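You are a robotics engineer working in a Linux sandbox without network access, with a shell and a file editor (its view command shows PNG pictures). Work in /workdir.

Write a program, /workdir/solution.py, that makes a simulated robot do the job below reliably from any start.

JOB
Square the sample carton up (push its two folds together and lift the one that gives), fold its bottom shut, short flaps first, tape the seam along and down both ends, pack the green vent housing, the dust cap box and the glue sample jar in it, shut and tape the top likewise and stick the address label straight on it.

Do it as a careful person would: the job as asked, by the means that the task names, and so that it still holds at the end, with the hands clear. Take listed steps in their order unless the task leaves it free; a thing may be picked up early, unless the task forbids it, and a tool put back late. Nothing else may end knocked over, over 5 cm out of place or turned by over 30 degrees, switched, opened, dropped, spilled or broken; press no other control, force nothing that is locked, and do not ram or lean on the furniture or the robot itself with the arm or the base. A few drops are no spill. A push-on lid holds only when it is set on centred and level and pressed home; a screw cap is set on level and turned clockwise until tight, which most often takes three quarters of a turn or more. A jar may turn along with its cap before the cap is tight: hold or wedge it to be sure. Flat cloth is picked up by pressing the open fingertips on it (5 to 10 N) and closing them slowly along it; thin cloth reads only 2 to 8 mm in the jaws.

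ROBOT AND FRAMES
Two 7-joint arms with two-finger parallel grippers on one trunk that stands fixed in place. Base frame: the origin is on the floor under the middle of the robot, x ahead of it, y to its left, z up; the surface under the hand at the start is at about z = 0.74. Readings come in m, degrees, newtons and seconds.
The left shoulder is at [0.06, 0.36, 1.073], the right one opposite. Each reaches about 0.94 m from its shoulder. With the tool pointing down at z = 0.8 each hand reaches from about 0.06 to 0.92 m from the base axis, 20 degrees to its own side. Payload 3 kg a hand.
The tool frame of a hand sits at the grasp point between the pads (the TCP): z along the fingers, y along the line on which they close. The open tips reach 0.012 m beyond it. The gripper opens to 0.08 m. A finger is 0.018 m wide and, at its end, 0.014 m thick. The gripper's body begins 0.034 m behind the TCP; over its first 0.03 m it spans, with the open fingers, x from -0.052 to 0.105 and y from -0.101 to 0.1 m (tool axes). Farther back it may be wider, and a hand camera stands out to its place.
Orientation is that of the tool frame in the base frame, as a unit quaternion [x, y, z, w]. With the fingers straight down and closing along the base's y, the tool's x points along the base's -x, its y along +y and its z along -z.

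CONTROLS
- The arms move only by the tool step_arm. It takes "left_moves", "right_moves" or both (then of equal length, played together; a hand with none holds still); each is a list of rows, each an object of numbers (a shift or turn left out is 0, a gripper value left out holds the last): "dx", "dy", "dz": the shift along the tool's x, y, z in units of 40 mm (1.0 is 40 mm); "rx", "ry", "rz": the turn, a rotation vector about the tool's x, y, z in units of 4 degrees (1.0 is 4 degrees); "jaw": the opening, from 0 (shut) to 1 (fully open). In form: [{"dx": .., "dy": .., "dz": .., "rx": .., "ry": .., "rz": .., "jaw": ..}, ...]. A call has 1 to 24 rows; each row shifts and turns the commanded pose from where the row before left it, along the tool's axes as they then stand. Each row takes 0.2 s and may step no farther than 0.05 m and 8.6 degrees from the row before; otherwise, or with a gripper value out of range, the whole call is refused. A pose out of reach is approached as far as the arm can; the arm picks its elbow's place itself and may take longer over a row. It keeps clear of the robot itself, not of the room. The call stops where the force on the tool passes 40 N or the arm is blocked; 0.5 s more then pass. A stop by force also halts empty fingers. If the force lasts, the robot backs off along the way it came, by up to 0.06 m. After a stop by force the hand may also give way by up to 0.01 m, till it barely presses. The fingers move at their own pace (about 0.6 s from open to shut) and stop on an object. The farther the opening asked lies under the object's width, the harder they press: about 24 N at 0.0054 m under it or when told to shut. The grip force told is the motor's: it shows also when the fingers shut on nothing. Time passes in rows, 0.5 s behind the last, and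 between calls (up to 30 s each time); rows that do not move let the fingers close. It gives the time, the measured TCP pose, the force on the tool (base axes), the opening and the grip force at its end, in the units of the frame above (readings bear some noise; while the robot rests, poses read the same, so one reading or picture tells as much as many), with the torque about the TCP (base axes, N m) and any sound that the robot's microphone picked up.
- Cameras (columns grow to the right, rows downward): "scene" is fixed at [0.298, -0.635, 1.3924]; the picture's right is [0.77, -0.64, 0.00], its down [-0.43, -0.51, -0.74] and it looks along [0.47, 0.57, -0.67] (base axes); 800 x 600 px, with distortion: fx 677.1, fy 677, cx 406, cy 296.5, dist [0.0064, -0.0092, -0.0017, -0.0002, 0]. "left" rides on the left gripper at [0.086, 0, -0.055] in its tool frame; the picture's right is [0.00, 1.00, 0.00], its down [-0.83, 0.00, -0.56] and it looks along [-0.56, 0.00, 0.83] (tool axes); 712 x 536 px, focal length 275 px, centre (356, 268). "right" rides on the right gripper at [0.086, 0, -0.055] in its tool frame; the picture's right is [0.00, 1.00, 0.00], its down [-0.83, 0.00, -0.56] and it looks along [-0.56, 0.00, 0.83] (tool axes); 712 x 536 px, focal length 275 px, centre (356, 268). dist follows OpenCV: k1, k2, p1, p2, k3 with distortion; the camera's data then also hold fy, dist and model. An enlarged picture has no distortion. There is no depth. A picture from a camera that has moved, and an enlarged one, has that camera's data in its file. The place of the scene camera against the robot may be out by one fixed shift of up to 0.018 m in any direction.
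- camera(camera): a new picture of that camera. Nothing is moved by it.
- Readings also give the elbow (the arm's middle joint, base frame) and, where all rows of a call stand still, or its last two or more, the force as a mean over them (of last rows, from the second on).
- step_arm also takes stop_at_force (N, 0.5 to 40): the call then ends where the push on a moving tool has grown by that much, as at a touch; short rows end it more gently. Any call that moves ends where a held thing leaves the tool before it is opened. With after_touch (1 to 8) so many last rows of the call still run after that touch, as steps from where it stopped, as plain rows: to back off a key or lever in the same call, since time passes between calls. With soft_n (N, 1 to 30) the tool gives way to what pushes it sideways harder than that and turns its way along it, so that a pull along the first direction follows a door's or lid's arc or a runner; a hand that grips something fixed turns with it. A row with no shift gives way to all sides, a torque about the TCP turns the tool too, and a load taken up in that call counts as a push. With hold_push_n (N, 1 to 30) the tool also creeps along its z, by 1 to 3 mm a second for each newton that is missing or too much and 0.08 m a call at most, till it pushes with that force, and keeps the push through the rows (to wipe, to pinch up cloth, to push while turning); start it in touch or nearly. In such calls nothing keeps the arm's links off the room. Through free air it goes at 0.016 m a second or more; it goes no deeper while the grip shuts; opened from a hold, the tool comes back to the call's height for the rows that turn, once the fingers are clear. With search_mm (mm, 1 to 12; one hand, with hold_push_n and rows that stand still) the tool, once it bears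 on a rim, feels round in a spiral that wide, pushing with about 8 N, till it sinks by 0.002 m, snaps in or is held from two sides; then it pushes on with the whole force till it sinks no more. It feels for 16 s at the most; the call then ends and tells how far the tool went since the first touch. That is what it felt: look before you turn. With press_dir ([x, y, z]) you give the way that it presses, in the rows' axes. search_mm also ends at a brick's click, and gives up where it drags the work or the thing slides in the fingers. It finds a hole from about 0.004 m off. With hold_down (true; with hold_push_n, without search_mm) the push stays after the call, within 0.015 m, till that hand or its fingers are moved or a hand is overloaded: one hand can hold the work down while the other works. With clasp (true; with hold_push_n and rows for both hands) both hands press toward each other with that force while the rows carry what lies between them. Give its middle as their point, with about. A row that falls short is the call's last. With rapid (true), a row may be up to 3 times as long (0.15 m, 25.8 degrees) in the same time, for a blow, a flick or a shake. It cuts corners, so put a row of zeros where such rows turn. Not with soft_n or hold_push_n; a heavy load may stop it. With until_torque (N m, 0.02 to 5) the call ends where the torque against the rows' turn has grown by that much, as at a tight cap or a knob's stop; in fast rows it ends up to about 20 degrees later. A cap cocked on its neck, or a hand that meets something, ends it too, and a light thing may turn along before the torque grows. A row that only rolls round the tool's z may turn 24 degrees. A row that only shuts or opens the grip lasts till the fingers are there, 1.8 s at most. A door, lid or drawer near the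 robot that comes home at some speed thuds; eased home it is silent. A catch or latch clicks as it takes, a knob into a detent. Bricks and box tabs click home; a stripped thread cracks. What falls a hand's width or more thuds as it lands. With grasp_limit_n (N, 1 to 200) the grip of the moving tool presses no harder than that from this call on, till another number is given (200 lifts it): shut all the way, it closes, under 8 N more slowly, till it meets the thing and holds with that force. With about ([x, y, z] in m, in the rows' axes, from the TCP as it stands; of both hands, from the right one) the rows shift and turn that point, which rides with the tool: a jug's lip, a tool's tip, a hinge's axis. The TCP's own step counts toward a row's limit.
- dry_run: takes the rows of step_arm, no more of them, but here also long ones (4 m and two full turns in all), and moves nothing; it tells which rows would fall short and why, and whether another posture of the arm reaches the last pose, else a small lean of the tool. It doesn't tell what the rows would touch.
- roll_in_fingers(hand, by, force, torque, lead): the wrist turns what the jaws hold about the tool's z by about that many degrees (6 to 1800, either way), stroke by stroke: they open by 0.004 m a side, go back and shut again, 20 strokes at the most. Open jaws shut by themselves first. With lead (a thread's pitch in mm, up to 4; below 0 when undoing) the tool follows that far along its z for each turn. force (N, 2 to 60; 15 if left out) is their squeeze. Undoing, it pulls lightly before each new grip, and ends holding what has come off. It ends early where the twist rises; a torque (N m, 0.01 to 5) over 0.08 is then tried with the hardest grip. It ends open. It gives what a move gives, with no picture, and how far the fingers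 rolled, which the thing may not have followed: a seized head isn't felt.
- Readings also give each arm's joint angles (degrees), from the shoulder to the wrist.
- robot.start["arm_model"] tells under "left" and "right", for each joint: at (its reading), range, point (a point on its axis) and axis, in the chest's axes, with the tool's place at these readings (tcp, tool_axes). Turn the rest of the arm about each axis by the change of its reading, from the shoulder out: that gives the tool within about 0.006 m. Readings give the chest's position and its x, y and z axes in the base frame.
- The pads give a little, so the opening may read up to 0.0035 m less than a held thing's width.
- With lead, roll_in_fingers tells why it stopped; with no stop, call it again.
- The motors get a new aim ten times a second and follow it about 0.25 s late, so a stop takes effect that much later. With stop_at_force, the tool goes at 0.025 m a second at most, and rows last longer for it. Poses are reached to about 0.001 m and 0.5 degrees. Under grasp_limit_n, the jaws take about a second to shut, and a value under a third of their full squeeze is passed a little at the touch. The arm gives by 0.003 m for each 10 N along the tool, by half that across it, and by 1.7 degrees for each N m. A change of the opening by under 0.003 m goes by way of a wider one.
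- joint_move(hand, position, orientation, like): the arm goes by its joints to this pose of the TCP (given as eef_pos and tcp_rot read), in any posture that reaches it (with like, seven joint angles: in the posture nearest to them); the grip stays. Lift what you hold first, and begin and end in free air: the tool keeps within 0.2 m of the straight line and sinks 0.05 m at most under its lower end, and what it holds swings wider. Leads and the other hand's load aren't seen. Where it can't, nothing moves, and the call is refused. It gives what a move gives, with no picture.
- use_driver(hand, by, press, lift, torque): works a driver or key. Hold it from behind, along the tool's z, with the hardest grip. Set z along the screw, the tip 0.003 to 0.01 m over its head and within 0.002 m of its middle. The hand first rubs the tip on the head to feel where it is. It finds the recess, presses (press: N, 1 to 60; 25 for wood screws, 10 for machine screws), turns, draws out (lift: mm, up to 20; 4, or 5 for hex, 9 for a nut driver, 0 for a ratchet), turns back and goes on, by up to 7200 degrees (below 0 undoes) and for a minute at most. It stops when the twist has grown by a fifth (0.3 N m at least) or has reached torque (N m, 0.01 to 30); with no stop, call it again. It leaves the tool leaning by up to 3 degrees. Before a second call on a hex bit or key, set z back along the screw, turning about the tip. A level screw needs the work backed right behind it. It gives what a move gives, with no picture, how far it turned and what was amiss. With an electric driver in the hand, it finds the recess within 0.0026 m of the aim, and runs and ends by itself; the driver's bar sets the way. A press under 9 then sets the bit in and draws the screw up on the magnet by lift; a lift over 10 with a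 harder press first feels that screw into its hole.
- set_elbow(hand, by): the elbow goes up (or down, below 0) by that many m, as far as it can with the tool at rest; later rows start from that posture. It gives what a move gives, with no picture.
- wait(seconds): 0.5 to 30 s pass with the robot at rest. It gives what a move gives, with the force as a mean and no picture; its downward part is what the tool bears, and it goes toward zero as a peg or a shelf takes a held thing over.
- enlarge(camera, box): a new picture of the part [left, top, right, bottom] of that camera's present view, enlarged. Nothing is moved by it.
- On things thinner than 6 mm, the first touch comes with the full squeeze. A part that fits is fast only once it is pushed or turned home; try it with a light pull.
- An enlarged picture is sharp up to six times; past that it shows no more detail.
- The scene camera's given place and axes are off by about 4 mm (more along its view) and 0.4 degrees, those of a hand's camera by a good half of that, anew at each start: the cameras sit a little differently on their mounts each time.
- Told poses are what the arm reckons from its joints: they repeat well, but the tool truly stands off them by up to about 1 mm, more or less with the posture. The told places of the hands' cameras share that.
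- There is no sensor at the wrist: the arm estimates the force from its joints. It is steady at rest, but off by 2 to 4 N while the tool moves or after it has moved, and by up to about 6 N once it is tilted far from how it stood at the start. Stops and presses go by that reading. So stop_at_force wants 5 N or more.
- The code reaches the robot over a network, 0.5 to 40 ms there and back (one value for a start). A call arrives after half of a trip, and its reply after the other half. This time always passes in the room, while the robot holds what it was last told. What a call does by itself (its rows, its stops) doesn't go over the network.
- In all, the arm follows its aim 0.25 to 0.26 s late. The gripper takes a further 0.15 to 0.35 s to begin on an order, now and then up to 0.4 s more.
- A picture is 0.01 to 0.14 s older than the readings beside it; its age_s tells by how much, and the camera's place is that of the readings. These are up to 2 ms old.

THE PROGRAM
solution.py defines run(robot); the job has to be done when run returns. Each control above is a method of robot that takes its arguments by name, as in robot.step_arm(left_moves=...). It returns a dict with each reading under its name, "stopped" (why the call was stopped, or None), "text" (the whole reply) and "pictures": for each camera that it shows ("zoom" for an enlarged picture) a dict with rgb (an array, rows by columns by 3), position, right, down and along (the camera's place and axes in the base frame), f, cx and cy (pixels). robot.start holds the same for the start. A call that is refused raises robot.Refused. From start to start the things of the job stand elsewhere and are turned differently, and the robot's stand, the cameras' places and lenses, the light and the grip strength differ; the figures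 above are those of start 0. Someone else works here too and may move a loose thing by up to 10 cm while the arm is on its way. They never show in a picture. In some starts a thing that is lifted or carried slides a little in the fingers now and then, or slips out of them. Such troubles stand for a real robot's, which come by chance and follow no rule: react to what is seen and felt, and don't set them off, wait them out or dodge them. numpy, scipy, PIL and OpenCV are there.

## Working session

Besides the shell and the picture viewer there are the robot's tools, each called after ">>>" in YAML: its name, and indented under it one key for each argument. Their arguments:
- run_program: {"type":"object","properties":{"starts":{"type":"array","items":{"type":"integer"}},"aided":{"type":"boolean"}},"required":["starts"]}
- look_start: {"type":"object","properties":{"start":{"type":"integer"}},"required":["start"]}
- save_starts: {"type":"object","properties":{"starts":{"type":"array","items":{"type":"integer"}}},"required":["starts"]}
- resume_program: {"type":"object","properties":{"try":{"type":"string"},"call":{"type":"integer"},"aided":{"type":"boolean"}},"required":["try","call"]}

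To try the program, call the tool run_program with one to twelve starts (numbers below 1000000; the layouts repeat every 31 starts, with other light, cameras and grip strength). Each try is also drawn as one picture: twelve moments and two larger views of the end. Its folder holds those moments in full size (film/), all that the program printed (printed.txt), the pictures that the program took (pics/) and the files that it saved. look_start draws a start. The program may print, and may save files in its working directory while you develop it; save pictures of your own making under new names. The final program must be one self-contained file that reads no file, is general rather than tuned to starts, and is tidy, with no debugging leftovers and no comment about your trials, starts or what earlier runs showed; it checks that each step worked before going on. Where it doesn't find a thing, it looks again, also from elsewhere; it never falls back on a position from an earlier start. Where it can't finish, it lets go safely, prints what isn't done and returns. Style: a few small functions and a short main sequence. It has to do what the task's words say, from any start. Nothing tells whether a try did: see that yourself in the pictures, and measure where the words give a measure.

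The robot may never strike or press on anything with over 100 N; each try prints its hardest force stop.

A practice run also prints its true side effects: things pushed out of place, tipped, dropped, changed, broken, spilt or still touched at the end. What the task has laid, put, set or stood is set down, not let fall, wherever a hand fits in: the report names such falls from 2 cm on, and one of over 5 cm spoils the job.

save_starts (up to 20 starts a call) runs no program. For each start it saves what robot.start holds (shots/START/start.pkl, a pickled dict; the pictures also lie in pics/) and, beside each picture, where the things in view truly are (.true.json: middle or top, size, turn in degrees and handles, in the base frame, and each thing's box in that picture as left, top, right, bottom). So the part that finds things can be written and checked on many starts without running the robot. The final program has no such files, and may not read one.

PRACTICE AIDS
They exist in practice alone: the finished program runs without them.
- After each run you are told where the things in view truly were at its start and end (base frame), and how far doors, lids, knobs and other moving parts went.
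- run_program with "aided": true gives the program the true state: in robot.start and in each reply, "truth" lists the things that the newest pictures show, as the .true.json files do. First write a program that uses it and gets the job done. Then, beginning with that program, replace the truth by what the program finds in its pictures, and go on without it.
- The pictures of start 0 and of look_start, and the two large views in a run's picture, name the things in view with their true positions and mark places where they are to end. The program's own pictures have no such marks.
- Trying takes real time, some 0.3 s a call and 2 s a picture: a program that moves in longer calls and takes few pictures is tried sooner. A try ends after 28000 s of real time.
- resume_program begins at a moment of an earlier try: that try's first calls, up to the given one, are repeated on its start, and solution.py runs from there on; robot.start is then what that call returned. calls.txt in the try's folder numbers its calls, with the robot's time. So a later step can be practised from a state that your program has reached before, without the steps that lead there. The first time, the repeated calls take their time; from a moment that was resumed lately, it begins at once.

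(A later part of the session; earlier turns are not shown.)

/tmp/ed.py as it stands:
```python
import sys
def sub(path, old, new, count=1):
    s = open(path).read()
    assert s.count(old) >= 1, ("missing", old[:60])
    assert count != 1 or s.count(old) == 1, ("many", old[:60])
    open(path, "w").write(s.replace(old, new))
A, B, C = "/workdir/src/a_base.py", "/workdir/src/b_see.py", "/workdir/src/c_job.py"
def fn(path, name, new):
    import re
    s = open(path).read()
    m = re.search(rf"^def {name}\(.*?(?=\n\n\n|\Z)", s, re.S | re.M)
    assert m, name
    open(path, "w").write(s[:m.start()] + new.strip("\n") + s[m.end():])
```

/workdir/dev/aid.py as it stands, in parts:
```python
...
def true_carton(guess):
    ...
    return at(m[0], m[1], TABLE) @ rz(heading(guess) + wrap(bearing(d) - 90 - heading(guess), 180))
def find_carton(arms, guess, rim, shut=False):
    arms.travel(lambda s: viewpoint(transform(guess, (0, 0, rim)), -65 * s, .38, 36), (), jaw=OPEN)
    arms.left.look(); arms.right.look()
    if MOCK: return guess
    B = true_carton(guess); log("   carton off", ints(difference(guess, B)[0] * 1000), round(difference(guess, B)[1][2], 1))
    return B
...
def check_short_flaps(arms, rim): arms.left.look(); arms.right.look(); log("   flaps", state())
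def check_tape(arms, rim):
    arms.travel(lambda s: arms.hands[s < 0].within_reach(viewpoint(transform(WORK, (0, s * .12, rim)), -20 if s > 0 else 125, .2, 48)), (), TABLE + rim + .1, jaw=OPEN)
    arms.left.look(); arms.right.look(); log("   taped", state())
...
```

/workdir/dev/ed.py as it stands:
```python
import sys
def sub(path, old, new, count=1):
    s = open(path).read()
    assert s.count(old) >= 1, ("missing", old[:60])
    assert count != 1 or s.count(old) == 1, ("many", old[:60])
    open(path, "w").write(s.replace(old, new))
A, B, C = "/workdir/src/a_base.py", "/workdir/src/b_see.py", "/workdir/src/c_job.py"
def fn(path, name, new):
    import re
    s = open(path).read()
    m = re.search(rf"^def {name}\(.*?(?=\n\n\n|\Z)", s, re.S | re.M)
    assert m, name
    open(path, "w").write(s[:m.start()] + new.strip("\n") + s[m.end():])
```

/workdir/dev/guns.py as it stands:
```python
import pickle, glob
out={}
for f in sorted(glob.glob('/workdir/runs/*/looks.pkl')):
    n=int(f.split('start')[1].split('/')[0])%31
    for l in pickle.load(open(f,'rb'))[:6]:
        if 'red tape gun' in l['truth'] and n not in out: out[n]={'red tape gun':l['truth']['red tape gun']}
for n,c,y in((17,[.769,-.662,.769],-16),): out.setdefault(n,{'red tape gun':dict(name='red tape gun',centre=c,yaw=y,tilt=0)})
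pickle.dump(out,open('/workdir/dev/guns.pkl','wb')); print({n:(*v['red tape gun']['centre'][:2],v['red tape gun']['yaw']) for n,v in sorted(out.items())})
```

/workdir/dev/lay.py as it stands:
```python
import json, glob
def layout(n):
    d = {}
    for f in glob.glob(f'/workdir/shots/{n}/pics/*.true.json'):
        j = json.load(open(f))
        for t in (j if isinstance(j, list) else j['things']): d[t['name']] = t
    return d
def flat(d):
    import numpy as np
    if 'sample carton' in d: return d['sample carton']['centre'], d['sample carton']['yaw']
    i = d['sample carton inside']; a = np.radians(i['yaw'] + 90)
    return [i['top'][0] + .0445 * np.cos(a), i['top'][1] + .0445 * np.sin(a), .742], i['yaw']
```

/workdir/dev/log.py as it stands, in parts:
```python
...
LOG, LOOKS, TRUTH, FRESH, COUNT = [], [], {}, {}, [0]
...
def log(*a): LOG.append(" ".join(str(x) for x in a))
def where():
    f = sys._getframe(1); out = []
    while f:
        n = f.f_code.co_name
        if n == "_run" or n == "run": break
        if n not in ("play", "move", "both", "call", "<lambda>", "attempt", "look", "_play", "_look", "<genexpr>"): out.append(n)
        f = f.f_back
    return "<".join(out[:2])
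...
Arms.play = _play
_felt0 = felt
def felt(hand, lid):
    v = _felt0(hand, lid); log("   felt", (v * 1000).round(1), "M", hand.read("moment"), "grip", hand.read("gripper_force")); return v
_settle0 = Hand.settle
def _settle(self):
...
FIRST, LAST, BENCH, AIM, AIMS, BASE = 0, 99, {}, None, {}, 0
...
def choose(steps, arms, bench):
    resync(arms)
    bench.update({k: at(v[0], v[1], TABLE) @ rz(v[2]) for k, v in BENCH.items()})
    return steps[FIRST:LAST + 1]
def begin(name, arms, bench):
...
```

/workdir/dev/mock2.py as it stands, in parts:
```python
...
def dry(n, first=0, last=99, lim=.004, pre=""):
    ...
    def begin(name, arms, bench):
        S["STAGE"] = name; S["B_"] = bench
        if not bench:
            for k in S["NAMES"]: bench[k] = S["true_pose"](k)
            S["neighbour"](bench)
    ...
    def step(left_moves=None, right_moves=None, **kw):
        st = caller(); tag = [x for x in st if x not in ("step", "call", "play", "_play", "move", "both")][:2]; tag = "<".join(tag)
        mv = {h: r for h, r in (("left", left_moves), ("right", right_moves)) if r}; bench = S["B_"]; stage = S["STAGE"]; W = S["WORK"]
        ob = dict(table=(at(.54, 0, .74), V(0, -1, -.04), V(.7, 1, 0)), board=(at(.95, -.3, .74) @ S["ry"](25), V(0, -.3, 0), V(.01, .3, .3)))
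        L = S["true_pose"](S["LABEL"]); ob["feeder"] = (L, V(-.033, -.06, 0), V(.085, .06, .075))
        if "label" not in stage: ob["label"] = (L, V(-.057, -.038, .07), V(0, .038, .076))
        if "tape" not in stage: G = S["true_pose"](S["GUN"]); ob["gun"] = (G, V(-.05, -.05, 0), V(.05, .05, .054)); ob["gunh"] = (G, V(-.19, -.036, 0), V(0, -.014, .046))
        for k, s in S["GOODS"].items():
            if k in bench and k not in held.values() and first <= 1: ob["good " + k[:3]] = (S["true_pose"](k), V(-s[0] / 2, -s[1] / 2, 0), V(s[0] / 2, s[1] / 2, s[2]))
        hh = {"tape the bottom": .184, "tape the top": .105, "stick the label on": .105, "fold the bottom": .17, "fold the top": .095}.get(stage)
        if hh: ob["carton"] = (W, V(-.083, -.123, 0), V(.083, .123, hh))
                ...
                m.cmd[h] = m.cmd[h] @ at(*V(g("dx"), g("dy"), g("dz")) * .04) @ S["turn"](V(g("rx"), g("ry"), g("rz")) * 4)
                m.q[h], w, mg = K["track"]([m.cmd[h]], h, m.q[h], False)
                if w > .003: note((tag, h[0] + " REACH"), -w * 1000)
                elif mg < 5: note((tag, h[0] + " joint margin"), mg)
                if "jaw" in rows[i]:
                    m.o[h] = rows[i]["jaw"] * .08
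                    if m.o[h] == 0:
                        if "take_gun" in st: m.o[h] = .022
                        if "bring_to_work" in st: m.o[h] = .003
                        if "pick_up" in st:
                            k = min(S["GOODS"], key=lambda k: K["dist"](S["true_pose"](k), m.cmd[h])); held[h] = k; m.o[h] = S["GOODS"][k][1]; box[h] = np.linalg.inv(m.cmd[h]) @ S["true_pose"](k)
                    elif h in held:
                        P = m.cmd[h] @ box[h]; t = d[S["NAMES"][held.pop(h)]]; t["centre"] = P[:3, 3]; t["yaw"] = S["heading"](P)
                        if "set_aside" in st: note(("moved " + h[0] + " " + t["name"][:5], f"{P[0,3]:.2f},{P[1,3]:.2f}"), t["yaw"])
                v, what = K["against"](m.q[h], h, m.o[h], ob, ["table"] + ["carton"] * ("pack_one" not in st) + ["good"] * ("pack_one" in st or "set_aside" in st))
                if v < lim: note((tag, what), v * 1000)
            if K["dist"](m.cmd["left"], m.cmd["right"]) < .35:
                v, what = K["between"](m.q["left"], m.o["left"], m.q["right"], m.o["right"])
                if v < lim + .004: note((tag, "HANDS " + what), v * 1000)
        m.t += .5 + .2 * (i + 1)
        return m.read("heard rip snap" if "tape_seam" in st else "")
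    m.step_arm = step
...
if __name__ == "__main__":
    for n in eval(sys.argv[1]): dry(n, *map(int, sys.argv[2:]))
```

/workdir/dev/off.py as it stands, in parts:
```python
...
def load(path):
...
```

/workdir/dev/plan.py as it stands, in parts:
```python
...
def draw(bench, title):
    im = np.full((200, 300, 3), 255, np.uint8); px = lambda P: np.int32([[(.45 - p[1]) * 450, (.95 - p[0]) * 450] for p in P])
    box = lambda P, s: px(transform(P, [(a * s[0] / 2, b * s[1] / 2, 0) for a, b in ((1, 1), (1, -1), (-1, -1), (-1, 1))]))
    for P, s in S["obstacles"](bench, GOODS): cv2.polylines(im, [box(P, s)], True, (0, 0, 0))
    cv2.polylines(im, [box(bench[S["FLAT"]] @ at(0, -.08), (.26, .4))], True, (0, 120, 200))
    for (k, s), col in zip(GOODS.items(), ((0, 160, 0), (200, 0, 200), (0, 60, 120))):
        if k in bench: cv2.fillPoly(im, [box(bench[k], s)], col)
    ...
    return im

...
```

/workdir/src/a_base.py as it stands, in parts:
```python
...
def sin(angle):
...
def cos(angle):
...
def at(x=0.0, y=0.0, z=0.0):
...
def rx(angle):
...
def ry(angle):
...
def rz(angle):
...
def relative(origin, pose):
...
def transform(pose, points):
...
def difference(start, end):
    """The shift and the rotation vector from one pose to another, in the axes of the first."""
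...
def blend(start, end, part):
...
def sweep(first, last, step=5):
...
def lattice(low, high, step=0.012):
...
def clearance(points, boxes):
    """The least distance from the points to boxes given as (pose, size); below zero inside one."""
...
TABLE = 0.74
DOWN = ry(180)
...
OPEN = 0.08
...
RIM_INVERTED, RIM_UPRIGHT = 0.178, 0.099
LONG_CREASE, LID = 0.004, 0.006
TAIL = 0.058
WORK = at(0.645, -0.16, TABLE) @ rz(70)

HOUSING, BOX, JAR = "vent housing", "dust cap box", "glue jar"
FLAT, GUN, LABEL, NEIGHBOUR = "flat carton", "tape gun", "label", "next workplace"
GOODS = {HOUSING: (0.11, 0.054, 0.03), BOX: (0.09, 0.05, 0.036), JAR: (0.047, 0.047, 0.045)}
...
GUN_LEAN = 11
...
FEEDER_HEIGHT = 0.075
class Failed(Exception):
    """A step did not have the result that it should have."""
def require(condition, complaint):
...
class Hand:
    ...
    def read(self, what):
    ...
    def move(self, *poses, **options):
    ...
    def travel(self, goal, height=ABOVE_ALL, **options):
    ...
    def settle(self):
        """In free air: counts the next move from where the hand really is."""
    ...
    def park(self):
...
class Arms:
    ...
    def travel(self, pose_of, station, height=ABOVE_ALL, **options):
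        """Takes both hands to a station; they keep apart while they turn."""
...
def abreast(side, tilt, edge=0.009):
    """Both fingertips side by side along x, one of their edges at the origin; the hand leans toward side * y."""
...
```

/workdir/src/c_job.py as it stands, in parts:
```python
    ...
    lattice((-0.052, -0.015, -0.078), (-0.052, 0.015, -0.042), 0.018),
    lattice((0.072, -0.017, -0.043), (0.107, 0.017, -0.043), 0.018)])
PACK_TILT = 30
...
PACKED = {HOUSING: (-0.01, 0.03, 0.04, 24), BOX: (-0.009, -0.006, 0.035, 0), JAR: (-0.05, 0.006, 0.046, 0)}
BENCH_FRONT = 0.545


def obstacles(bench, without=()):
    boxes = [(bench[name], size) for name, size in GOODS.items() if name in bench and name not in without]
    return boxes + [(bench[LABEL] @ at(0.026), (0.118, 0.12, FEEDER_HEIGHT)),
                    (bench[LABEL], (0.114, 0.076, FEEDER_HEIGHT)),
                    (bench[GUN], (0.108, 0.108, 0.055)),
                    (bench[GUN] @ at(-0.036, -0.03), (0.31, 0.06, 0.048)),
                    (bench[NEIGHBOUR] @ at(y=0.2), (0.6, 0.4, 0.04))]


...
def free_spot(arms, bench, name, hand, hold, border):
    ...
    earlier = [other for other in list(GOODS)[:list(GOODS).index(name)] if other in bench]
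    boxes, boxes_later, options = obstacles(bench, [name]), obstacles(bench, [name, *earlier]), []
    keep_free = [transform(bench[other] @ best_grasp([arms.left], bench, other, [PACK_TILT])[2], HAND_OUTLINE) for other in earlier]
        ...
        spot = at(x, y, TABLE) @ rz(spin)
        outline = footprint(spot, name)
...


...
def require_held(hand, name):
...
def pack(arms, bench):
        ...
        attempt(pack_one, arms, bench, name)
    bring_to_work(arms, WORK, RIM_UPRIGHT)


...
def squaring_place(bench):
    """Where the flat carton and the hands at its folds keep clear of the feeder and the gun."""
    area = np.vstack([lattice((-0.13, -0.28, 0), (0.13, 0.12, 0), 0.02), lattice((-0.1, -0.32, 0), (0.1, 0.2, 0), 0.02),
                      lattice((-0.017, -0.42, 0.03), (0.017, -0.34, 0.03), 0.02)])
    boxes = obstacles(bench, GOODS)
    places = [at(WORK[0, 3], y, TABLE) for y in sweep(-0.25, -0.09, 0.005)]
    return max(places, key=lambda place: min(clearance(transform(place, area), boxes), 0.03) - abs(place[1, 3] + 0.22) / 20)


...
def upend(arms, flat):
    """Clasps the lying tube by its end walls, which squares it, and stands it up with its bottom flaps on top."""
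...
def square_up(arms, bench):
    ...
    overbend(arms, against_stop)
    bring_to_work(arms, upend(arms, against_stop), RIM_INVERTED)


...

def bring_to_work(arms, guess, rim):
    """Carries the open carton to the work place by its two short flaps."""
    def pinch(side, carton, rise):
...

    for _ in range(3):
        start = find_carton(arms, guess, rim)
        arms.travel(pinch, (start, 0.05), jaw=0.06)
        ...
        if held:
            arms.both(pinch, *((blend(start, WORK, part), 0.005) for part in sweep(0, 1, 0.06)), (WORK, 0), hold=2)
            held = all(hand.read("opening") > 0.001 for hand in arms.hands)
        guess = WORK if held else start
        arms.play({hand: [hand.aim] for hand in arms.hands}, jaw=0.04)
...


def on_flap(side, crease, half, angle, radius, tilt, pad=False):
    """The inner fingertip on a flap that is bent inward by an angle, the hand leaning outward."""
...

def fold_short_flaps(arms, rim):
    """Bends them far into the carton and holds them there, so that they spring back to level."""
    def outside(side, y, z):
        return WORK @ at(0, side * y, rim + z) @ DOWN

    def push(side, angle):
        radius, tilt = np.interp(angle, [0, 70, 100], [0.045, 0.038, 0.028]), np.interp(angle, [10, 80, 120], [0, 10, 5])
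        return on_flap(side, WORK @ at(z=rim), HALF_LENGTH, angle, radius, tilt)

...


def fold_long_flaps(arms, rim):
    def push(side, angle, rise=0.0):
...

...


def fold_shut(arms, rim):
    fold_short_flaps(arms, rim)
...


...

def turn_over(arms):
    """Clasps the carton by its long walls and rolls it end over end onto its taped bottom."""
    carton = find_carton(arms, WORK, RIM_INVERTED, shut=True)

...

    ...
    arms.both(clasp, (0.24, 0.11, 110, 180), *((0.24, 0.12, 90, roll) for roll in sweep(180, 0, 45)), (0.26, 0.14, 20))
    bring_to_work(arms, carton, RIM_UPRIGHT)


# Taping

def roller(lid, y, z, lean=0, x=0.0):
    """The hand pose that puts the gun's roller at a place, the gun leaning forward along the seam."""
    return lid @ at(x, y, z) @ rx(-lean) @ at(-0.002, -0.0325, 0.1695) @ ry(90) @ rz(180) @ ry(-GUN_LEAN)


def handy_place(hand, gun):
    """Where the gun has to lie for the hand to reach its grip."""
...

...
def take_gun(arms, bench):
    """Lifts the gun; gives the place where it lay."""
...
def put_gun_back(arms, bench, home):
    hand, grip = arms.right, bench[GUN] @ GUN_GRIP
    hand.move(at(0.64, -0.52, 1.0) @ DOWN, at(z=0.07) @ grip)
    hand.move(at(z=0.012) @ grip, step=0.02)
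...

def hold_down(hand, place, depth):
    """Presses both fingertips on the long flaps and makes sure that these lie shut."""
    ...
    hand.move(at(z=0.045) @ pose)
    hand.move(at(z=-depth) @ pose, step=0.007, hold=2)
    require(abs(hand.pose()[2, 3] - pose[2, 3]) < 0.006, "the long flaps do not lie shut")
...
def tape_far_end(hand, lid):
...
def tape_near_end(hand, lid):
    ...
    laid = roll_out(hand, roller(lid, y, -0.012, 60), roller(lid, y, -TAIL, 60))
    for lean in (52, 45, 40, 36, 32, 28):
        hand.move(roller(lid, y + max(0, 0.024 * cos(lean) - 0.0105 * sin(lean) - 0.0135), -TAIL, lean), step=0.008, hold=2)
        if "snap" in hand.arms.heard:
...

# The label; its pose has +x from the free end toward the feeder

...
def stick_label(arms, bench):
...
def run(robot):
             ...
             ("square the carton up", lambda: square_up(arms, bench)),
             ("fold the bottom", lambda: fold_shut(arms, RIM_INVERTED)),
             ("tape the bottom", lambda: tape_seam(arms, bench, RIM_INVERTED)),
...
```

```bash
cd /workdir && grep -E "^   >|CRASH|Error|take_gun" $(ls -d runs/* | tail -1)/log.txt | sed 's/ q([^)]*)//g; s/|.*//'
```

```text
#71 175s travel<take_gun R[789,-536,931] e0,0,0 F0,0,0 o80.1 
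#73 178s take_gun R[777,-538,772] e-1,1,1 F1,0,0 o55.1 
#74 179s grip<take_gun R[777,-538,771] e0,0,0 F1,1,0 o26.0 
#75 181s take_gun R[796,-534,772] e0,1,1 F-3,1,0 o26.0 
#76 182s grip<take_gun R[796,-534,772] e-1,1,1 F0,-1,0 o22.1 
#77 184s take_gun R[795,-534,871] e-1,1,0 F-1,-1,-4 o22.1 
   > aim -146.0,-58 press -0.1 rot 0.00 o 22.1 Fy 1.8 M -0.15 
   > aim -138.0,-58 press 0.5 rot 0.07 o 22.1 Fy 0.1 M -0.10 
   > aim -134.7,-58 press 1.8 rot -0.47 o 22.1 Fy -1.6 M -0.49 
   > aim -131.3,-58 press 4.4 rot -0.98 o 22.1 Fy -2.9 M -0.70 
   > aim -128.0,-58 press 6.2 rot -1.05 o 22.1 Fy -3.4 M -0.79 
   > aim -124.7,-58 press 7.2 rot -1.36 o 22.4 Fy -6.5 M -0.86 
   > aim -121.3,-58 press 8.1 rot -1.46 o 22.9 Fy -6.6 M -1.00 
   > aim -118.0,-58 press 8.6 rot -1.46 o 23.1 Fy -8.1 M -0.94 
   > aim -117.0,-42 press 5.5 rot -0.86 o 23.4 Fy -2.9 M -0.61 
   > aim -116.0,-26 press 5.5 rot -0.98 o 23.4 Fy -3.7 M -0.82 heard: rip
   > aim -115.0,-10 press 5.8 rot -1.20 o 23.4 Fy -3.6 M -1.03 heard: rip
   > aim -119.0,-10 press 2.0 rot -0.28 o 23.4 Fy 0.4 M -0.37 
   > aim -126.0,-10 press 1.8 rot -0.24 o 22.6 Fy 1.4 M -0.40 
   > aim -133.0,-10 press 2.1 rot -0.24 o 22.1 Fy 0.5 M -0.40 
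   > aim -140.0,-10 press 0.0 rot 0.21 o 22.1 Fy 1.4 M -0.13 
```

```bash
cd /workdir
python3 - <<'EOF'
exec(open('/workdir/dev/ed.py').read())
s=open(C).read()
a=s.index('def roller(lid'); b=s.index('def handy_place')
s=s[:a]+'''class Roller:
    """The roller of the gun in the right hand; its places are y (along the seam) and z from the middle of the lid."""

    def __init__(self, hand, lid):
        self.hand, self.lid, self.length = hand, lid, 0.1695

    def pose(self, y, z, lean=0, twist=0, x=0.0):
        """The hand's pose when the gun leans forward and is twisted in the fingers, which give like a spring."""
        grip = self.lid @ at(x, y, z) @ rx(-lean) @ at(-0.002, -0.0325, self.length)
        return grip @ rx(twist) @ ry(90) @ rz(180) @ ry(-GUN_LEAN)

    def go(self, *stations, step=0.006):
        """Moves the roller; tells whether tape was heard coming off the roll."""
        self.hand.arms.heard = ""
        self.hand.move(*(self.pose(*station) for station in stations), step=step, hold=2)
        return "rip" in self.hand.arms.heard

    def felt(self):
        """Where the roller really is."""
        return relative(self.lid, self.hand.pose() @ relative(self.pose(0, 0), self.lid))[1:3, 3]


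'''+s[b:]
a=s.index('def felt(hand, lid)'); b=s.index('# The label;')
s=s[:a]+'''def tape_far_end(roller):
    """Rolls up the far end wall; the weaker the grip, the more twist it takes to press hard enough."""
    hand = roller.hand
    hand.move(GUN_WAYPOINT, roller.pose(-0.12, 0.02 - TAIL, x=-0.17), roller.pose(-0.165, -TAIL, x=-0.1))
    roller.go((-0.16, -TAIL), step=0.02)
    for wanted in (26, 30):
        twist = np.clip(45 * (wanted / hand.read("gripper_force") - 1), 1.5, 24)
        roller.go((-0.146, -TAIL, 5), step=0.01)
        require_held(hand, GUN)
        hand.settle()
        roller.go((-0.131, -TAIL, 5), step=0.003)
        y = roller.felt()[0] + 0.005
        roller.length += CREEP * twist
        roller.go(*((y, -TAIL, 5, part) for part in sweep(0, twist, 2)))
        laid = roller.go((y, -0.004, 5, twist + 1.5))
        roller.length += CREEP * twist
        roller.go(*((y - 0.004, -0.004, 5, part) for part in sweep(twist, 0, 3)))
        if laid:
            return
        roller.go((-0.146, -0.004, 5))
    raise Failed("the tape does not take")


def tape_top(roller, holder):
    over_edge = ((-0.123 - 0.0125 * cos(a), 0.0165 * sin(a), 5 - a / 18) for a in sweep(0, 90, 18))
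    roller.go(*over_edge, (-0.114, 0.007))
    roller.length += roller.felt()[1] - 0.0125
    require(roller.go((-0.112, 0.009), (-0.06, 0.009)) and abs(roller.felt()[0] + 0.06) < 0.008
            and roller.hand.read("opening") < 0.025, "the roller has not got onto the top")
    holder.move(at(z=0.055) @ holder.aim, step=0.01)
    hold_down(holder, roller.lid @ at(0.066, 0.04) @ rz(-90))
    along = ((y, np.interp(y, [0.04, 0.12], [0, 32])) for y in sweep(-0.06, 0.118, 0.006))
    require(roller.go(*((y, 0.009 - lean / 30000, lean) for y, lean in along)), "no tape comes off the roll")


def tape_near_end(roller):
    """Rolls down the near end wall, pushing along the handle, and tips the blade onto the tape."""
    over_edge = ((0.124 + 0.016 * sin(a), 0.012 * cos(a), 32 + a * 0.7) for a in sweep(0, 90, 10))
    roller.go(*over_edge, (0.14, -0.008, 100))
    roller.hand.settle()
    roller.go((0.131, -0.008, 100), step=0.003)
    y = roller.felt()[0] - 0.004
    laid = roller.go((y, -0.008, 100), (y, -TAIL, 100))
    for lean in (52, 45, 40, 36, 32, 28):
        roller.go((y + max(0, 0.024 * cos(lean) - 0.0105 * sin(lean) - 0.0135), -TAIL, lean), step=0.008)
        cut = "snap" in roller.hand.arms.heard
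        if cut:
            break
    roller.go((0.17, -TAIL, lean))
    require(laid and cut, "the tape is not laid and cut at the near end")


def tape_seam(arms, bench, rim):
    left, right = arms.hands
    lid = bench[CARTON] @ at(z=rim + LID)
    roller = Roller(right, lid)
    right.park()
    left.travel(lid @ at(0, 0.065, 0.085) @ abreast(1, 30, -0.008), lid[2, 3] + 0.1, jaw=OPEN)
    hold_down(left, lid @ at(0, 0.065))
    home = take_gun(arms, bench)
    tape_far_end(roller)
    tape_top(roller, left)
    tape_near_end(roller)
    left.move(at(z=0.05) @ left.aim, at(0, 0.12, 0.15) @ left.aim, step=0.02)
    right.move(roller.pose(0.19, -0.03, 30), roller.pose(0.19, 0.04, 10), roller.pose(0.1, 0.04, x=-0.18))
    put_gun_back(arms, bench, home)
    check_tape(arms, lid)


'''+s[b:]
s=s.replace('''    for lean in (52, 45, 40, 36, 32, 28):
''','''    roller.go(*((y, -TAIL, lean) for lean in sweep(100, 55)), step=0.02)
    for lean in (50, 45, 40, 36, 32, 28):
''')
s=s.replace('''# Taping

''','''# Taping

GUN_WAYPOINT = at(0.65, -0.52, 1.0) @ DOWN
CREEP = 0.0002  # how far the gun sinks in the fingers for each degree that it is twisted in them


''')
open(C,'w').write(s)
sub(C,'at(0.64, -0.52, 1.0) @ DOWN','GUN_WAYPOINT')
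sub(C,'def hold_down(hand, place, depth)','def hold_down(hand, place)')
sub(C,'at(z=-depth) @ pose','at(z=-0.012) @ pose')
# the carton's place is kept on the bench
sub(A,'FLAT, GUN, LABEL, NEIGHBOUR = "flat carton", "tape gun", "label", "next workplace"','FLAT, CARTON, GUN, LABEL, NEIGHBOUR = "flat carton", "carton", "tape gun", "label", "next workplace"')
sub(C,'''def bring_to_work(arms, guess, rim):
    """Carries the open carton to the work place by its two short flaps."""''','''def work_place(bench):
    """Where the standing carton leaves room for a hand between itself and the feeder."""
    return at(*SHIFT) @ WORK


def carry_carton(arms, bench, rim, goal):
    """Carries the open carton by its two short flaps."""''')
sub(C,'start = find_carton(arms, guess, rim)','start = find_carton(arms, bench, rim)')
sub(C,'blend(start, WORK, part), 0.005) for part in sweep(0, 1, 0.06)), (WORK, 0)','blend(start, goal, part), 0.005) for part in sweep(0, 1, 0.06)), (goal, 0)')
sub(C,'guess = WORK if held else start','bench[CARTON] = goal if held else start')
sub(C,'    bring_to_work(arms, upend(arms, against_stop), RIM_INVERTED)','    bench[CARTON] = upend(arms, against_stop)\n    carry_carton(arms, bench, RIM_INVERTED, work_place(bench))')
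sub(C,'bring_to_work(arms, WORK, RIM_UPRIGHT)','carry_carton(arms, bench, RIM_UPRIGHT, work_place(bench))')
sub(C,'bring_to_work(arms, carton, RIM_UPRIGHT)','carry_carton(arms, bench, RIM_UPRIGHT, WORK)')
sub(C,'def fold_short_flaps(arms, rim)','def fold_short_flaps(arms, carton, rim)')
sub(C,'def fold_long_flaps(arms, rim)','def fold_long_flaps(arms, carton, rim)')
sub(C,'return WORK @ at(0, side * y, rim + z)','return carton @ at(0, side * y, rim + z)')
sub(C,'on_flap(side, WORK @ at(z=rim','on_flap(side, carton @ at(z=rim',2)
fn(C,'fold_shut','''def fold_shut(arms, bench, rim):
    fold_short_flaps(arms, bench[CARTON], rim)
    check_short_flaps(arms, rim)
    fold_long_flaps(arms, bench[CARTON], rim)
''')
sub(C,'fold_shut(arms, RIM','fold_shut(arms, bench, RIM',2)
sub(C,'turn_over(arms)','turn_over(arms, bench)',2)
sub(C,'find_carton(arms, WORK, RIM','find_carton(arms, bench, RIM',2)
sub(A,'''TAIL = 0.058
''','''TAIL = 0.058
SHIFT = (0, 0)
''')
P='/workdir/dev/aid.py'
sub(P,'''def find_carton(arms, guess, rim, shut=False):
''','''def find_carton(arms, bench, rim, shut=False):
    guess = bench[CARTON]
''')
sub(P,'B = true_carton(guess);','B = bench[CARTON] = true_carton(guess);')
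sub(P,'def check_tape(arms, rim)','def check_tape(arms, lid)')
sub(P,'transform(WORK, (0, s * .12, rim))','transform(lid, (0, s * .12, -.006))')
sub(P,'TABLE + rim + .1,','lid[2, 3] + .094,')
P='/workdir/dev/log.py'
s=open(P).read(); a=s.index('_felt0 = felt'); b=s.index('_settle0 =')
s=s[:a]+'''_go0 = Roller.go
def _go(s, *st, **k):
    v = _go0(s, *st, **k); LOG[-1] = LOG[-1].split("|")[0] + f"aim {st[-1][0]*1000:.1f},{st[-1][1]*1000:.1f} felt {(s.felt() * 1000).round(1)} rot {difference(s.hand.aim, s.hand.pose())[1][2]:.2f} len {s.length*1000:.1f} g {s.hand.read('gripper_force'):.0f}"; return v
Roller.go = _go
'''+s[b:]
s=s.replace('"_play", "_look"','"_play", "go", "_go", "_look"').replace('    return steps[FIRST','    if FIRST > 2: bench.setdefault(CARTON, WORK)\n    return steps[FIRST')
open(P,'w').write(s)
P='/workdir/dev/mock2.py'
sub(P,'W = S["WORK"]','W = bench.get(S["CARTON"])')
sub(P,'"bring_to_work"','"carry_carton"')
sub(P,'        return m.read("heard rip snap" if "tape_seam" in st else "")','        return {**m.read("heard rip snap" if "tape_seam" in st else ""), "right_gripper_force": 17}')
sub(P,'dry(n, *map(int, sys.argv[2:]))','dry(n, *map(int, sys.argv[2:]), pre=os.environ.get("PRE", ""))')
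EOF
python3 dev/guns.py | tail -c 260; export OMP_NUM_THREADS=1; for s in "0,0" "-.01,-.04"; do PRE="SHIFT=($s)" python3 dev/mock2.py "[20]" 2 9; done
```

```text
(0.749, -0.528, 23.0), 8: (0.825, -0.58, -4.0), 9: (0.814, -0.588, 32.0), 10: (0.754, -0.566, 10.0), 11: (0.754, -0.716, 10.0), 12: (0.754, -0.666, 10.0), 14: (0.814, -0.513, 13.0), 16: (0.798, -0.727, 9.0), 17: (0.769, -0.662, -16), 20: (0.801, -0.59, -7.0)}
--- 20: 625s 295 calls
   squan up place  -155
   squan up travel<break_open l.bar-label 1
   squan up travel<break_open r.cam-gunh 0
   squan up break_open<square_up l.bar-label -3
   squan up break_open<square_up r.cam-gunh -5
   squan up break_open<square_up l.cam-table -8
   squan up overbend<square_up l.bar-label -3
   squan up overbend<square_up l.cam-table -8
   squan up upend<square_up l joint margin 5
   squan up upend<square_up r joint margin 3
   squan up upend<square_up l.bar-label 0
   foldttom fold_short_flaps<fold_shut HANDS l7-l5b 6
   foldttom travel<fold_long_flaps HANDS l7-l5b 6
   foldttom fold_long_flaps<fold_shut HANDS bar-bar 3
   tapettom go<_go r joint margin 2
   turnover turn_over<<lambda> l.cam-label -3
   turnover turn_over<<lambda> l.blk-label 3
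   turnover travel<carry_carton l joint margin 1
   packoods travel<slide_free l.fing-carton flap1 -1
   packoods slide_free<set_aside l.bar-carton flap1 -1
   packoods slide_free<set_aside l.bar-carton side1 -1
   packoods slide_free<set_aside l.flange-carton flap1 -1
   packoods slide_free<set_aside l.l7-carton flap1 -13
   packoods slide_free<set_aside l.fing-carton flap1 -1
   packoods pick_up<set_aside l.bar-label 3
   packoods grip<pick_up l.bar-label 3
   packoods moved l green 0.60,0.22 -60
   packoods pack_one<attempt l.flange-carton flap1 0
   packoods pack_one<attempt l joint margin 4
   packoods grip<pack_one l joint margin 5
   packoods grip<pack_one l.flange-carton flap1 0
   packoods make_room<pack_one l.l5b-carton flap1 -14
   packoods grip<make_room l.l5b-carton flap1 -14
   packoods pack_one<attempt l.l5b-carton flap1 -4
   packoods grip<pack_one l.l5b-carton flap1 -4
   packoods travel<pick_up l.fing-carton flap1 -1
   packoods pick_up<pack_one l.bar-carton flap1 -1
   packoods pick_up<pack_one l.l7-carton flap1 -30
   packoods grip<pick_up l.l7-carton flap1 -30
   packoods travel<pack_one l.l7-carton flap1 -2
   packoods travel<pack_one l.bar-carton flap1 -1
   packoods travel<pack_one l.blk-carton flap1 -1
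   packoods pack_one<attempt l.l5b-carton end1 2
   packoods pack_one<attempt l.cam-carton flap-1 0
   packoods grip<pack_one l.cam-carton flap-1 0
   packoods travel<carry_carton l joint margin 5
   fold top travel<fold_short_flaps HANDS l7-l5b 4
   fold top travel<fold_long_flaps HANDS l7-l5b 7
   fold top fold_long_flaps<fold_shut l.fing-label -3
   fold top fold_long_flaps<fold_shut l.bar-feeder 2
   fold top fold_long_flaps<fold_shut HANDS bar-bar 3
   tape top go<_go r joint margin 5
   tape top tape_seam<<lambda> r joint margin 2
   tape top tape_seam<<lambda> r REACH -54
   tape top put_gun_back<tape_seam r REACH -526
   tape top put_gun_back<tape_seam r.cam-table 3
   tape top grip<put_gun_back r REACH -211
   tape top grip<put_gun_back r.cam-table 3
   tape top travel<check_tape r REACH -747
   sticl on travel<find_carton r REACH -929
   sticl on travel<park r REACH -1042
   sticl on travel<stick_label r REACH -780
   sticl on travel<stick_label r.bar-table -18
   sticl on travel<stick_label r.l6-table -31
   sticl on travel<stick_label r.l5b-table -41
   sticl on stick_label<<lambda> r REACH -851
   sticl on stick_label<<lambda> r.l5b-table -14
   sticl on stick_label<<lambda> r.l6-table -3
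   sticl on travel<check_label r REACH -845
--- 20: 629s 295 calls
   squan up place  -155
   squan up travel<break_open l.bar-label 1
   squan up travel<break_open r.cam-gunh 0
   squan up break_open<square_up l.bar-label -3
   squan up break_open<square_up r.cam-gunh -5
   squan up break_open<square_up l.cam-table -8
   squan up overbend<square_up l.bar-label -3
   squan up overbend<square_up l.cam-table -8
   squan up upend<square_up l joint margin 5
   squan up upend<square_up r joint margin 3
   squan up upend<square_up l.bar-label 0
   foldttom travel<fold_short_flaps HANDS l7-l5b 1
   foldttom fold_short_flaps<fold_shut HANDS l7-l5b -4
   foldttom travel<fold_long_flaps HANDS l7-l5b -5
   foldttom fold_long_flaps<fold_shut HANDS bar-bar 3
   tapettom go<_go r joint margin 0
   tapettom go<_go r REACH -36
   tapettom tape_seam<<lambda> r joint margin 1
   turnover turn_over<<lambda> l.cam-label 1
   turnover travel<carry_carton l joint margin 1
   packoods travel<slide_free l.fing-carton flap1 -1
   packoods slide_free<set_aside l.bar-carton flap1 -1
   packoods slide_free<set_aside l.bar-carton side1 -1
   packoods slide_free<set_aside l.flange-carton flap1 -1
   packoods slide_free<set_aside l.l7-carton flap1 -13
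   packoods slide_free<set_aside l.fing-carton flap1 -1
   packoods pick_up<set_aside l.bar-label 3
   packoods grip<pick_up l.bar-label 3
   packoods moved l green 0.60,0.22 -60
   packoods pack_one<attempt l.flange-carton flap1 0
   packoods pack_one<attempt l joint margin 4
   packoods grip<pack_one l joint margin 5
   packoods grip<pack_one l.flange-carton flap1 0
   packoods make_room<pack_one l.l5b-carton flap1 -14
   packoods grip<make_room l.l5b-carton flap1 -14
   packoods pack_one<attempt l.l5b-carton flap1 -4
   packoods grip<pack_one l.l5b-carton flap1 -4
   packoods travel<pick_up l.fing-carton flap1 -1
   packoods pick_up<pack_one l.bar-carton flap1 -1
   packoods pick_up<pack_one l.l7-carton flap1 -30
   packoods grip<pick_up l.l7-carton flap1 -30
   packoods travel<pack_one l.l7-carton flap1 -2
   packoods travel<pack_one l.bar-carton flap1 -1
   packoods travel<pack_one l.blk-carton flap1 -1
   packoods pack_one<attempt l.l5b-carton end1 2
   packoods pack_one<attempt l.cam-carton flap-1 0
   packoods grip<pack_one l.cam-carton flap-1 0
   packoods travel<carry_carton l joint margin 5
   packoods travel<carry_carton HANDS l7-l5b 8
   fold top travel<fold_short_flaps HANDS l7-l5b 0
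   fold top fold_short_flaps<fold_shut HANDS l7-l5b 3
   fold top travel<fold_long_flaps HANDS l7-l5b 1
   fold top fold_long_flaps<fold_shut l.bar-feeder -3
   fold top fold_long_flaps<fold_shut l.bar-label -3
   fold top fold_long_flaps<fold_shut HANDS bar-bar 3
   tape top go<_go r joint margin 0
   tape top tape_seam<<lambda> r joint margin 3
   tape top tape_seam<<lambda> r REACH -86
   tape top put_gun_back<tape_seam r REACH -533
   tape top put_gun_back<tape_seam r.cam-table 3
   tape top grip<put_gun_back r REACH -211
   tape top grip<put_gun_back r.cam-table 3
   tape top travel<check_tape r REACH -755
   sticl on travel<find_carton r REACH -1265
   sticl on stick_label<<lambda> HANDS bar-blk 4
   sticl on stick_label<<lambda> r.bar-carton -1
   sticl on stick_label<<lambda> r.cam-carton -12
```

```bash
cd /workdir && export OMP_NUM_THREADS=1; python3 dev/mock2.py "[20]" 8 8 >/dev/null; grep -E "tape_far|tape_top|tape_near|tape_seam R" /tmp/log.txt | grep " R\[" | sed -E 's/ e[-0-9,]+ F[-0-9,]+ o[0-9.]+//; s/felt.*//; s/<tape_seam//; s/\|.*//' | sed -n '1p;6,7p;10,22p'; python3 -c "
import pickle;s=pickle.load(open('shots/0/start.pkl','rb'));print([j['range'] for j in s['arm_model']['right']['joints']])"
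```

```text
Traceback (most recent call last):
  File "<string>", line 2, in <module>
    import pickle;s=pickle.load(open('shots/0/start.pkl','rb'));print([j['range'] for j in s['arm_model']['right']['joints']])
                                                                                           ~~~~~~~~~~~~~~~~~~~~~~~^^^^^^^^^^
KeyError: 'joints'
```

```bash
cd /workdir && cat dev/kin.py | head -50; tail -3 /tmp/log.txt | cut -c1-300
```

```text
# offline Panda kinematics in the robot's joint readings
import numpy as np
LO = np.radians([-164, -99, -164, 6, -164, -33, -209]); HI = np.radians([164, 99, 164, 174, 164, 179, 119])
DH = [(0, 0, 0), (0, 0, -1), (0, .316, 1), (.0825, 0, 1), (-.0825, .384, -1), (0, 0, 1), (.088, 0, 1)]
MIR = np.diag([1., -1, 1, 1])
def frames(q, h):
    s = [q[0], q[1], q[2], -q[3], q[4], np.pi - q[5], q[6]]
    M = np.eye(4); M[:3, 3] = (.06, -.36, 1.073); out = []
    for (a, d, al), t in zip(DH, s):
        c, n = np.cos(t), np.sin(t); ca = 1 - abs(al)
        M = M @ np.array([[c, -n, 0, a], [n * ca, c * ca, -al, -al * d], [n * al, c * al, ca, ca * d], [0, 0, 0, 1]])
        out.append(M)
    out.append(M @ np.array([[-1., 0, 0, 0], [0, -1, 0, 0], [0, 0, 1, .207], [0, 0, 0, 1]]))
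    return out if h == "right" else [MIR @ F @ MIR for F in out]
SG = np.array([1, 1, 1, -1, 1, -1, 1])
def ik(M, q, h, it=30, null=0.05):
    if h == "left": M = MIR @ M @ MIR
    q = np.array(q, float); lo = LO.copy(); lo[3] = np.radians(20)
    for k in range(it):
        F = frames(q, "right"); E = F[-1]
        Z = np.array([f[:3, 2] for f in F[:7]]) * SG[:, None]; O = np.array([f[:3, 3] for f in F[:7]])
        J = np.vstack([np.cross(Z, E[:3, 3] - O).T, Z.T * .3])
        e = np.r_[M[:3, 3] - E[:3, 3], .3 * Rot.from_matrix(M[:3, :3] @ E[:3, :3].T).as_rotvec()]
        Ji = J.T @ np.linalg.inv(J @ J.T + 2e-4 * np.eye(6))
        u = (2 * q - lo - HI) / (HI - lo)
        dq = Ji @ e
        if k < it - 3:
            n = np.linalg.svd(J)[2][-1]; dq = dq - n * np.clip(n @ (u ** 5 * 3 + .15 * u), -1, 1) * null
        dq *= min(1, .3 / (abs(dq).max() + 1e-9))
        q = np.clip(q + dq, lo, HI)
    return q, np.linalg.norm(e)
HOME = np.radians([5, 20, 3, 110, 0, 50, 0])
def track(path, h, q=HOME, show=True, names=None):
    A = frames(q, h)[-1]; worst = 0; marg = 999
    for i, B in enumerate(path):
        n = int(max(1, dist(A, B) / .04, ang(A, B) / 10)); w = 0; m = 999
        for k in range(n):
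            q, e = ik(blend(A, B, (k + 1) / n), q, h, 8); w = max(w, e)
            lo = LO.copy(); lo[3] = np.radians(27); m = min(m, np.degrees(np.minimum(q - lo, HI - q).min()))
        A = B; worst = max(worst, w); marg = min(marg, m)
        if show:
            F = frames(q, h)
            print(names[i] if names else i, f"err {w*1000:.0f} marg {m:.0f}", np.degrees(q).round().astype(int), "elbow", F[3][:3, 3].round(2), "wrist", F[5][:3, 3].round(2))
    return q, worst, marg
  File "<string>", line 709, in take_gun
KeyError: 'tape gun'
```

```bash
cd /workdir && sed -i 's/        if not bench:/        if S["GUN"] not in bench:/' dev/mock2.py; export OMP_NUM_THREADS=1; python3 dev/mock2.py "[20]" 8 8 >/dev/null; grep -E "tape_far|tape_top|tape_near|tape_seam R" /tmp/log.txt | grep " R\[" | sed -E 's/ e[-0-9,]+ F[-0-9,]+ o[0-9.]+//; s/felt.*//; s/<tape_seam//; s/\|.*//' | sed -n '1p;6,7p;9,22p'
```

```text
#6 13s take_gun R[758,-602,771] q(-11,54,-9,86,18,31,-24) 
#13 26s tape_far_end R[798,-218,959] q(-13,42,15,91,88,62,43) aim -146.0,-58.0 
#14 28s tape_far_end R[784,-213,959] q(-15,41,18,95,88,60,41) aim -131.0,-58.0 
#16 35s tape_far_end R[779,-211,1017] q(-18,37,20,94,82,64,73) aim -126.0,-4.0 
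#17 38s tape_far_end R[782,-212,1022] q(-19,35,23,97,85,59,47) aim -130.0,-4.0 
#18 40s tape_top R[782,-212,1031] q(-20,34,24,96,83,59,53) aim -114.0,7.0 
#19 43s tape_top R[731,-194,1028] q(-22,27,27,108,88,58,48) aim -60.0,9.0 
#25 64s tape_top R[475,-100,1018] q(-3,-11,23,156,126,61,-1) aim 118.0,8.0 
#27 74s tape_near_end R[347,-54,839] q(-20,40,37,161,135,85,-126) aim 140.0,-8.0 
#28 76s tape_near_end R[355,-57,839] q(-30,45,43,159,130,78,-129) aim 131.0,-8.0 
#29 79s tape_near_end R[359,-58,789] q(-32,59,38,152,122,74,-136) aim 127.0,-58.0 
#30 82s tape_near_end R[409,-76,913] q(-63,45,76,158,135,45,-80) aim 127.0,-58.0 
#31 83s tape_near_end R[420,-80,923] q(-65,44,79,157,134,42,-71) aim 127.0,-58.0 
#32 85s tape_near_end R[379,-65,923] q(-65,43,81,162,140,46,-76) aim 170.0,-58.0 
#34 91s tape_seam R[547,-306,1073] q(-85,94,101,120,150,-33,-58) 
#35 96s put_gun_back R[855,-606,894] q(-39,83,77,41,94,-33,-165) 
#36 97s put_gun_back R[833,-603,812] q(-39,88,74,42,93,-33,-164) 
```

```bash
cd /workdir && python3 - <<'EOF'
exec(open('/workdir/dev/ed.py').read())
fn(C,'tape_near_end','''def tape_near_end(roller):
    """Rolls down the near end wall, pushing nearly along the handle, and tips the blade onto the tape."""
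    steep = np.interp(roller.hand.read("gripper_force"), [17, 26], [92, 72])
    over_edge = ((0.124 + 0.016 * sin(a), 0.012 * cos(a), np.interp(a, [0, 90], [32, steep])) for a in sweep(0, 90, 10))
    roller.go(*over_edge, (0.14, -0.008, steep))
    roller.hand.settle()
    roller.go((0.131, -0.008, steep), step=0.003)
    y = roller.felt()[0] - 0.0045
    laid = roller.go((y, -0.008, steep), (y - 0.001, -TAIL, steep))
    for lean in (65, 58, 51, 45, 40, 36, 32, 28):
        roller.go((y + 0.001 + max(0, 0.024 * cos(lean) - 0.0105 * sin(lean) - 0.0135), -TAIL, lean), step=0.01)
        cut = "snap" in roller.hand.arms.heard
        if cut:
            break
    roller.go((0.165, -TAIL, lean))
    require(laid and cut, "the tape is not laid and cut at the near end")
''')
sub(C,'    for lean in (65, 58, 51,','    roller.go(*((y + 0.001, -TAIL, lean) for lean in sweep(steep, 58)), step=0.02)\n    for lean in (51,')
sub(C,'right.move(roller.pose(0.19, -0.03, 30), roller.pose(0.19, 0.04, 10), roller.pose(0.1, 0.04, x=-0.18))','right.move(roller.pose(0.165, -0.02, 25), roller.pose(0.16, 0.04, 5), roller.pose(0.04, 0.04, x=-0.06), roller.pose(0, 0.04, x=-0.18))')
# carton as an obstacle, wrist in the outline, squaring place free in x
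fn(C,'obstacles','''def obstacles(bench, without=()):
    boxes = [(bench[name], size) for name, size in GOODS.items() if name in bench and name not in without]
    return boxes + OPEN_CARTON * (CARTON in bench) + [
        (bench[LABEL] @ at(0.026), (0.118, 0.12, FEEDER_HEIGHT)), (bench[LABEL], (0.114, 0.076, FEEDER_HEIGHT)),
        (bench[GUN], (0.108, 0.108, 0.055)), (bench[GUN] @ at(-0.036, -0.03), (0.31, 0.045, 0.048)),
        (bench[NEIGHBOUR] @ at(y=0.2), (0.6, 0.4, 0.04))]
''')
sub(C,'''BENCH_FRONT = 0.545
''','''OPEN_CARTON = [(WORK, (0.28, 0.25, 0.15))]
BENCH_FRONT = 0.545
''')
sub(C,'''    lattice((0.072, -0.017, -0.043), (0.107, 0.017, -0.043), 0.018)])''','''    lattice((0.072, -0.017, -0.043), (0.107, 0.017, -0.043), 0.018), lattice((-0.04, -0.04, -0.15), (0.04, 0.04, -0.11), 0.04)])''')
sub(C,'obstacles(bench, [name, *earlier]), []','obstacles(bench, [name, *earlier]) + OPEN_CARTON, []')
sub(C,'''    places = [at(WORK[0, 3], y, TABLE) for y in sweep(-0.25, -0.09, 0.005)]
    return max(places, key=lambda place: min(clearance(transform(place, area), boxes), 0.03) - abs(place[1, 3] + 0.22) / 20)''',
'''    places = [at(x, y, TABLE) for x, y in product((0.645, 0.635, 0.625, 0.615), sweep(-0.25, -0.09, 0.005))]
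    return max(places, key=lambda place: min(clearance(transform(place, area), boxes), 0.02)
               - np.linalg.norm(place[:2, 3] - (0.66, -0.22)) / 20)''')
sub(C,'lattice((-0.1, -0.32, 0), (0.1, 0.2, 0), 0.02)','lattice((-0.103, -0.32, 0), (0.103, 0.17, 0), 0.02)')
fn(C,'work_place','''def work_place(bench):
    """Where the standing carton leaves room for a hand between itself and the feeder."""
    room = clearance(transform(WORK, lattice((0.1, -0.02, 0), (0.22, 0.02, 0))), obstacles(bench, GOODS)[-5:-3])
    return at(-np.clip(0.02 - room, 0, 0.02)) @ WORK
''')
sub(A,'SHIFT = (0, 0)\n','')
EOF
cat > mo2 <<'EOF'
#!/bin/bash
# mo2 first last [layouts] : mock on all distinct layouts, findings grouped (known harmless ones left out)
cd /workdir; export OMP_NUM_THREADS=1
python3 dev/mock2.py "${3:-[0,1,2,3,4,5,7,8,9,10,11,12,14,15,16,17,20,21,22,23,26,27,28,30]}" $1 $2 > /tmp/m1.txt 2>&1
grep -vE "break_open.*l.cam-table|bar-bar 3|(make_room|pack_one).*(l5b-carton|flange-carton flap1 -?[0-3]|cam-carton flap-1 -?[0-3])|joint margin [2-5]|stick_label.*r.cam-carton|l7-l5b [3-8]" /tmp/m1.txt | python3 -c "
import sys,collections
G=collections.OrderedDict()
for l in sys.stdin:
    w=l.split()
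    if l.startswith('---'): n=w[1][:-1]; len(w)>5 and print(l[:400].strip())
    elif l.startswith('   ') and 'moved' not in l and 'place ' not in l: G.setdefault(' '.join(w[:-1]),[]).append(n+':'+w[-1])
    elif not l.startswith('   '): print(l[:200].strip())
for k,v in G.items(): print(k, ' '.join(v) if len(v)<9 else f'{len(v)}x, worst '+min(v,key=lambda s:float(s.split(':')[1])))"
EOF
./mo2 1 9 "[20,8,14]"; grep "place" /tmp/m1.txt;  python3 dev/plan.py "[0,1,2,3,4,5,7,8,9,10,11,12,14,15,16,17,20,21,22,23,26,27,28,30]" | tr '\n' ';'
```

```text
Stopped: no room to grasp the dust cap box. Not done: pack the goods, fold the top, tape the top, stick the label on.
--- 14: 347s 169 calls FAILED ['pack', 'attempt', 'pack_one', 'set_aside', 'pick_up', '<lambda>', 'require'] no room to grasp the dust cap box
cleaarea pick_up<set_aside l.bar-label 20:3
cleaarea grip<pick_up l.bar-label 20:3
squan up overbend<square_up l.cam-table 20:-8 8:-8 14:-8
squan up upend<square_up r joint margin 20:1
tapettom go<_go r joint margin 20:0
tapettom go<_go r REACH 20:-9
turnover travel<carry_carton l REACH 20:-8
turnover travel<carry_carton l joint margin 20:1 8:1 14:1
tape top tape_seam<<lambda> r joint margin 20:1
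tape top tape_seam<<lambda> r REACH 20:-113
tape top put_gun_back<tape_seam r REACH 20:-580
tape top put_gun_back<tape_seam r.cam-table 20:3
tape top grip<put_gun_back r REACH 20:-211
tape top grip<put_gun_back r.cam-table 20:3
tape top travel<check_tape r REACH 20:-746
sticl on travel<find_carton r REACH 20:-922
sticl on travel<park r REACH 20:-1026
sticl on travel<stick_label r REACH 20:-783
sticl on travel<stick_label r.bar-table 20:-7
sticl on travel<stick_label r.l6-table 20:-21
sticl on travel<stick_label r.l5b-table 20:-22
sticl on stick_label<<lambda> r REACH 20:-818
sticl on travel<check_label r REACH 20:-810
fold top fold_long_flaps<fold_shut l.bar-feeder 8:-9
sticl on stick_label<<lambda> HANDS bar-blk 8:-5
sticl on stick_label<<lambda> r.bar-carton 8:-1
sticl on grip<stick_label HANDS bar-blk 8:4
   squan up place  -155
   squan up place  -220
   squan up place  -190Traceback (most recent call last):
  File "/workdir/dev/plan.py", line 45, in <module>
    b = bench_of(i) if i < 31 else random_bench(i); im = draw(b, str(i)); t = time.time(); ok, out = simulate(b); n += len(out) - 4
                                                                                                     ~~~~~~~~^^^
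  File "/workdir/dev/plan.py", line 40, in simulate
    try: S["clear_work_area"](arms, b); out.append("|"); S["pack"](arms, b); return True, out
                                                         ~~~~~~~~~^^^^^^^^^
  File "<string>", line 441, in pack
  File "<string>", line 571, in carry_carton
  File "<string>", line 1003, in find_carton
KeyError: 'carton'
```

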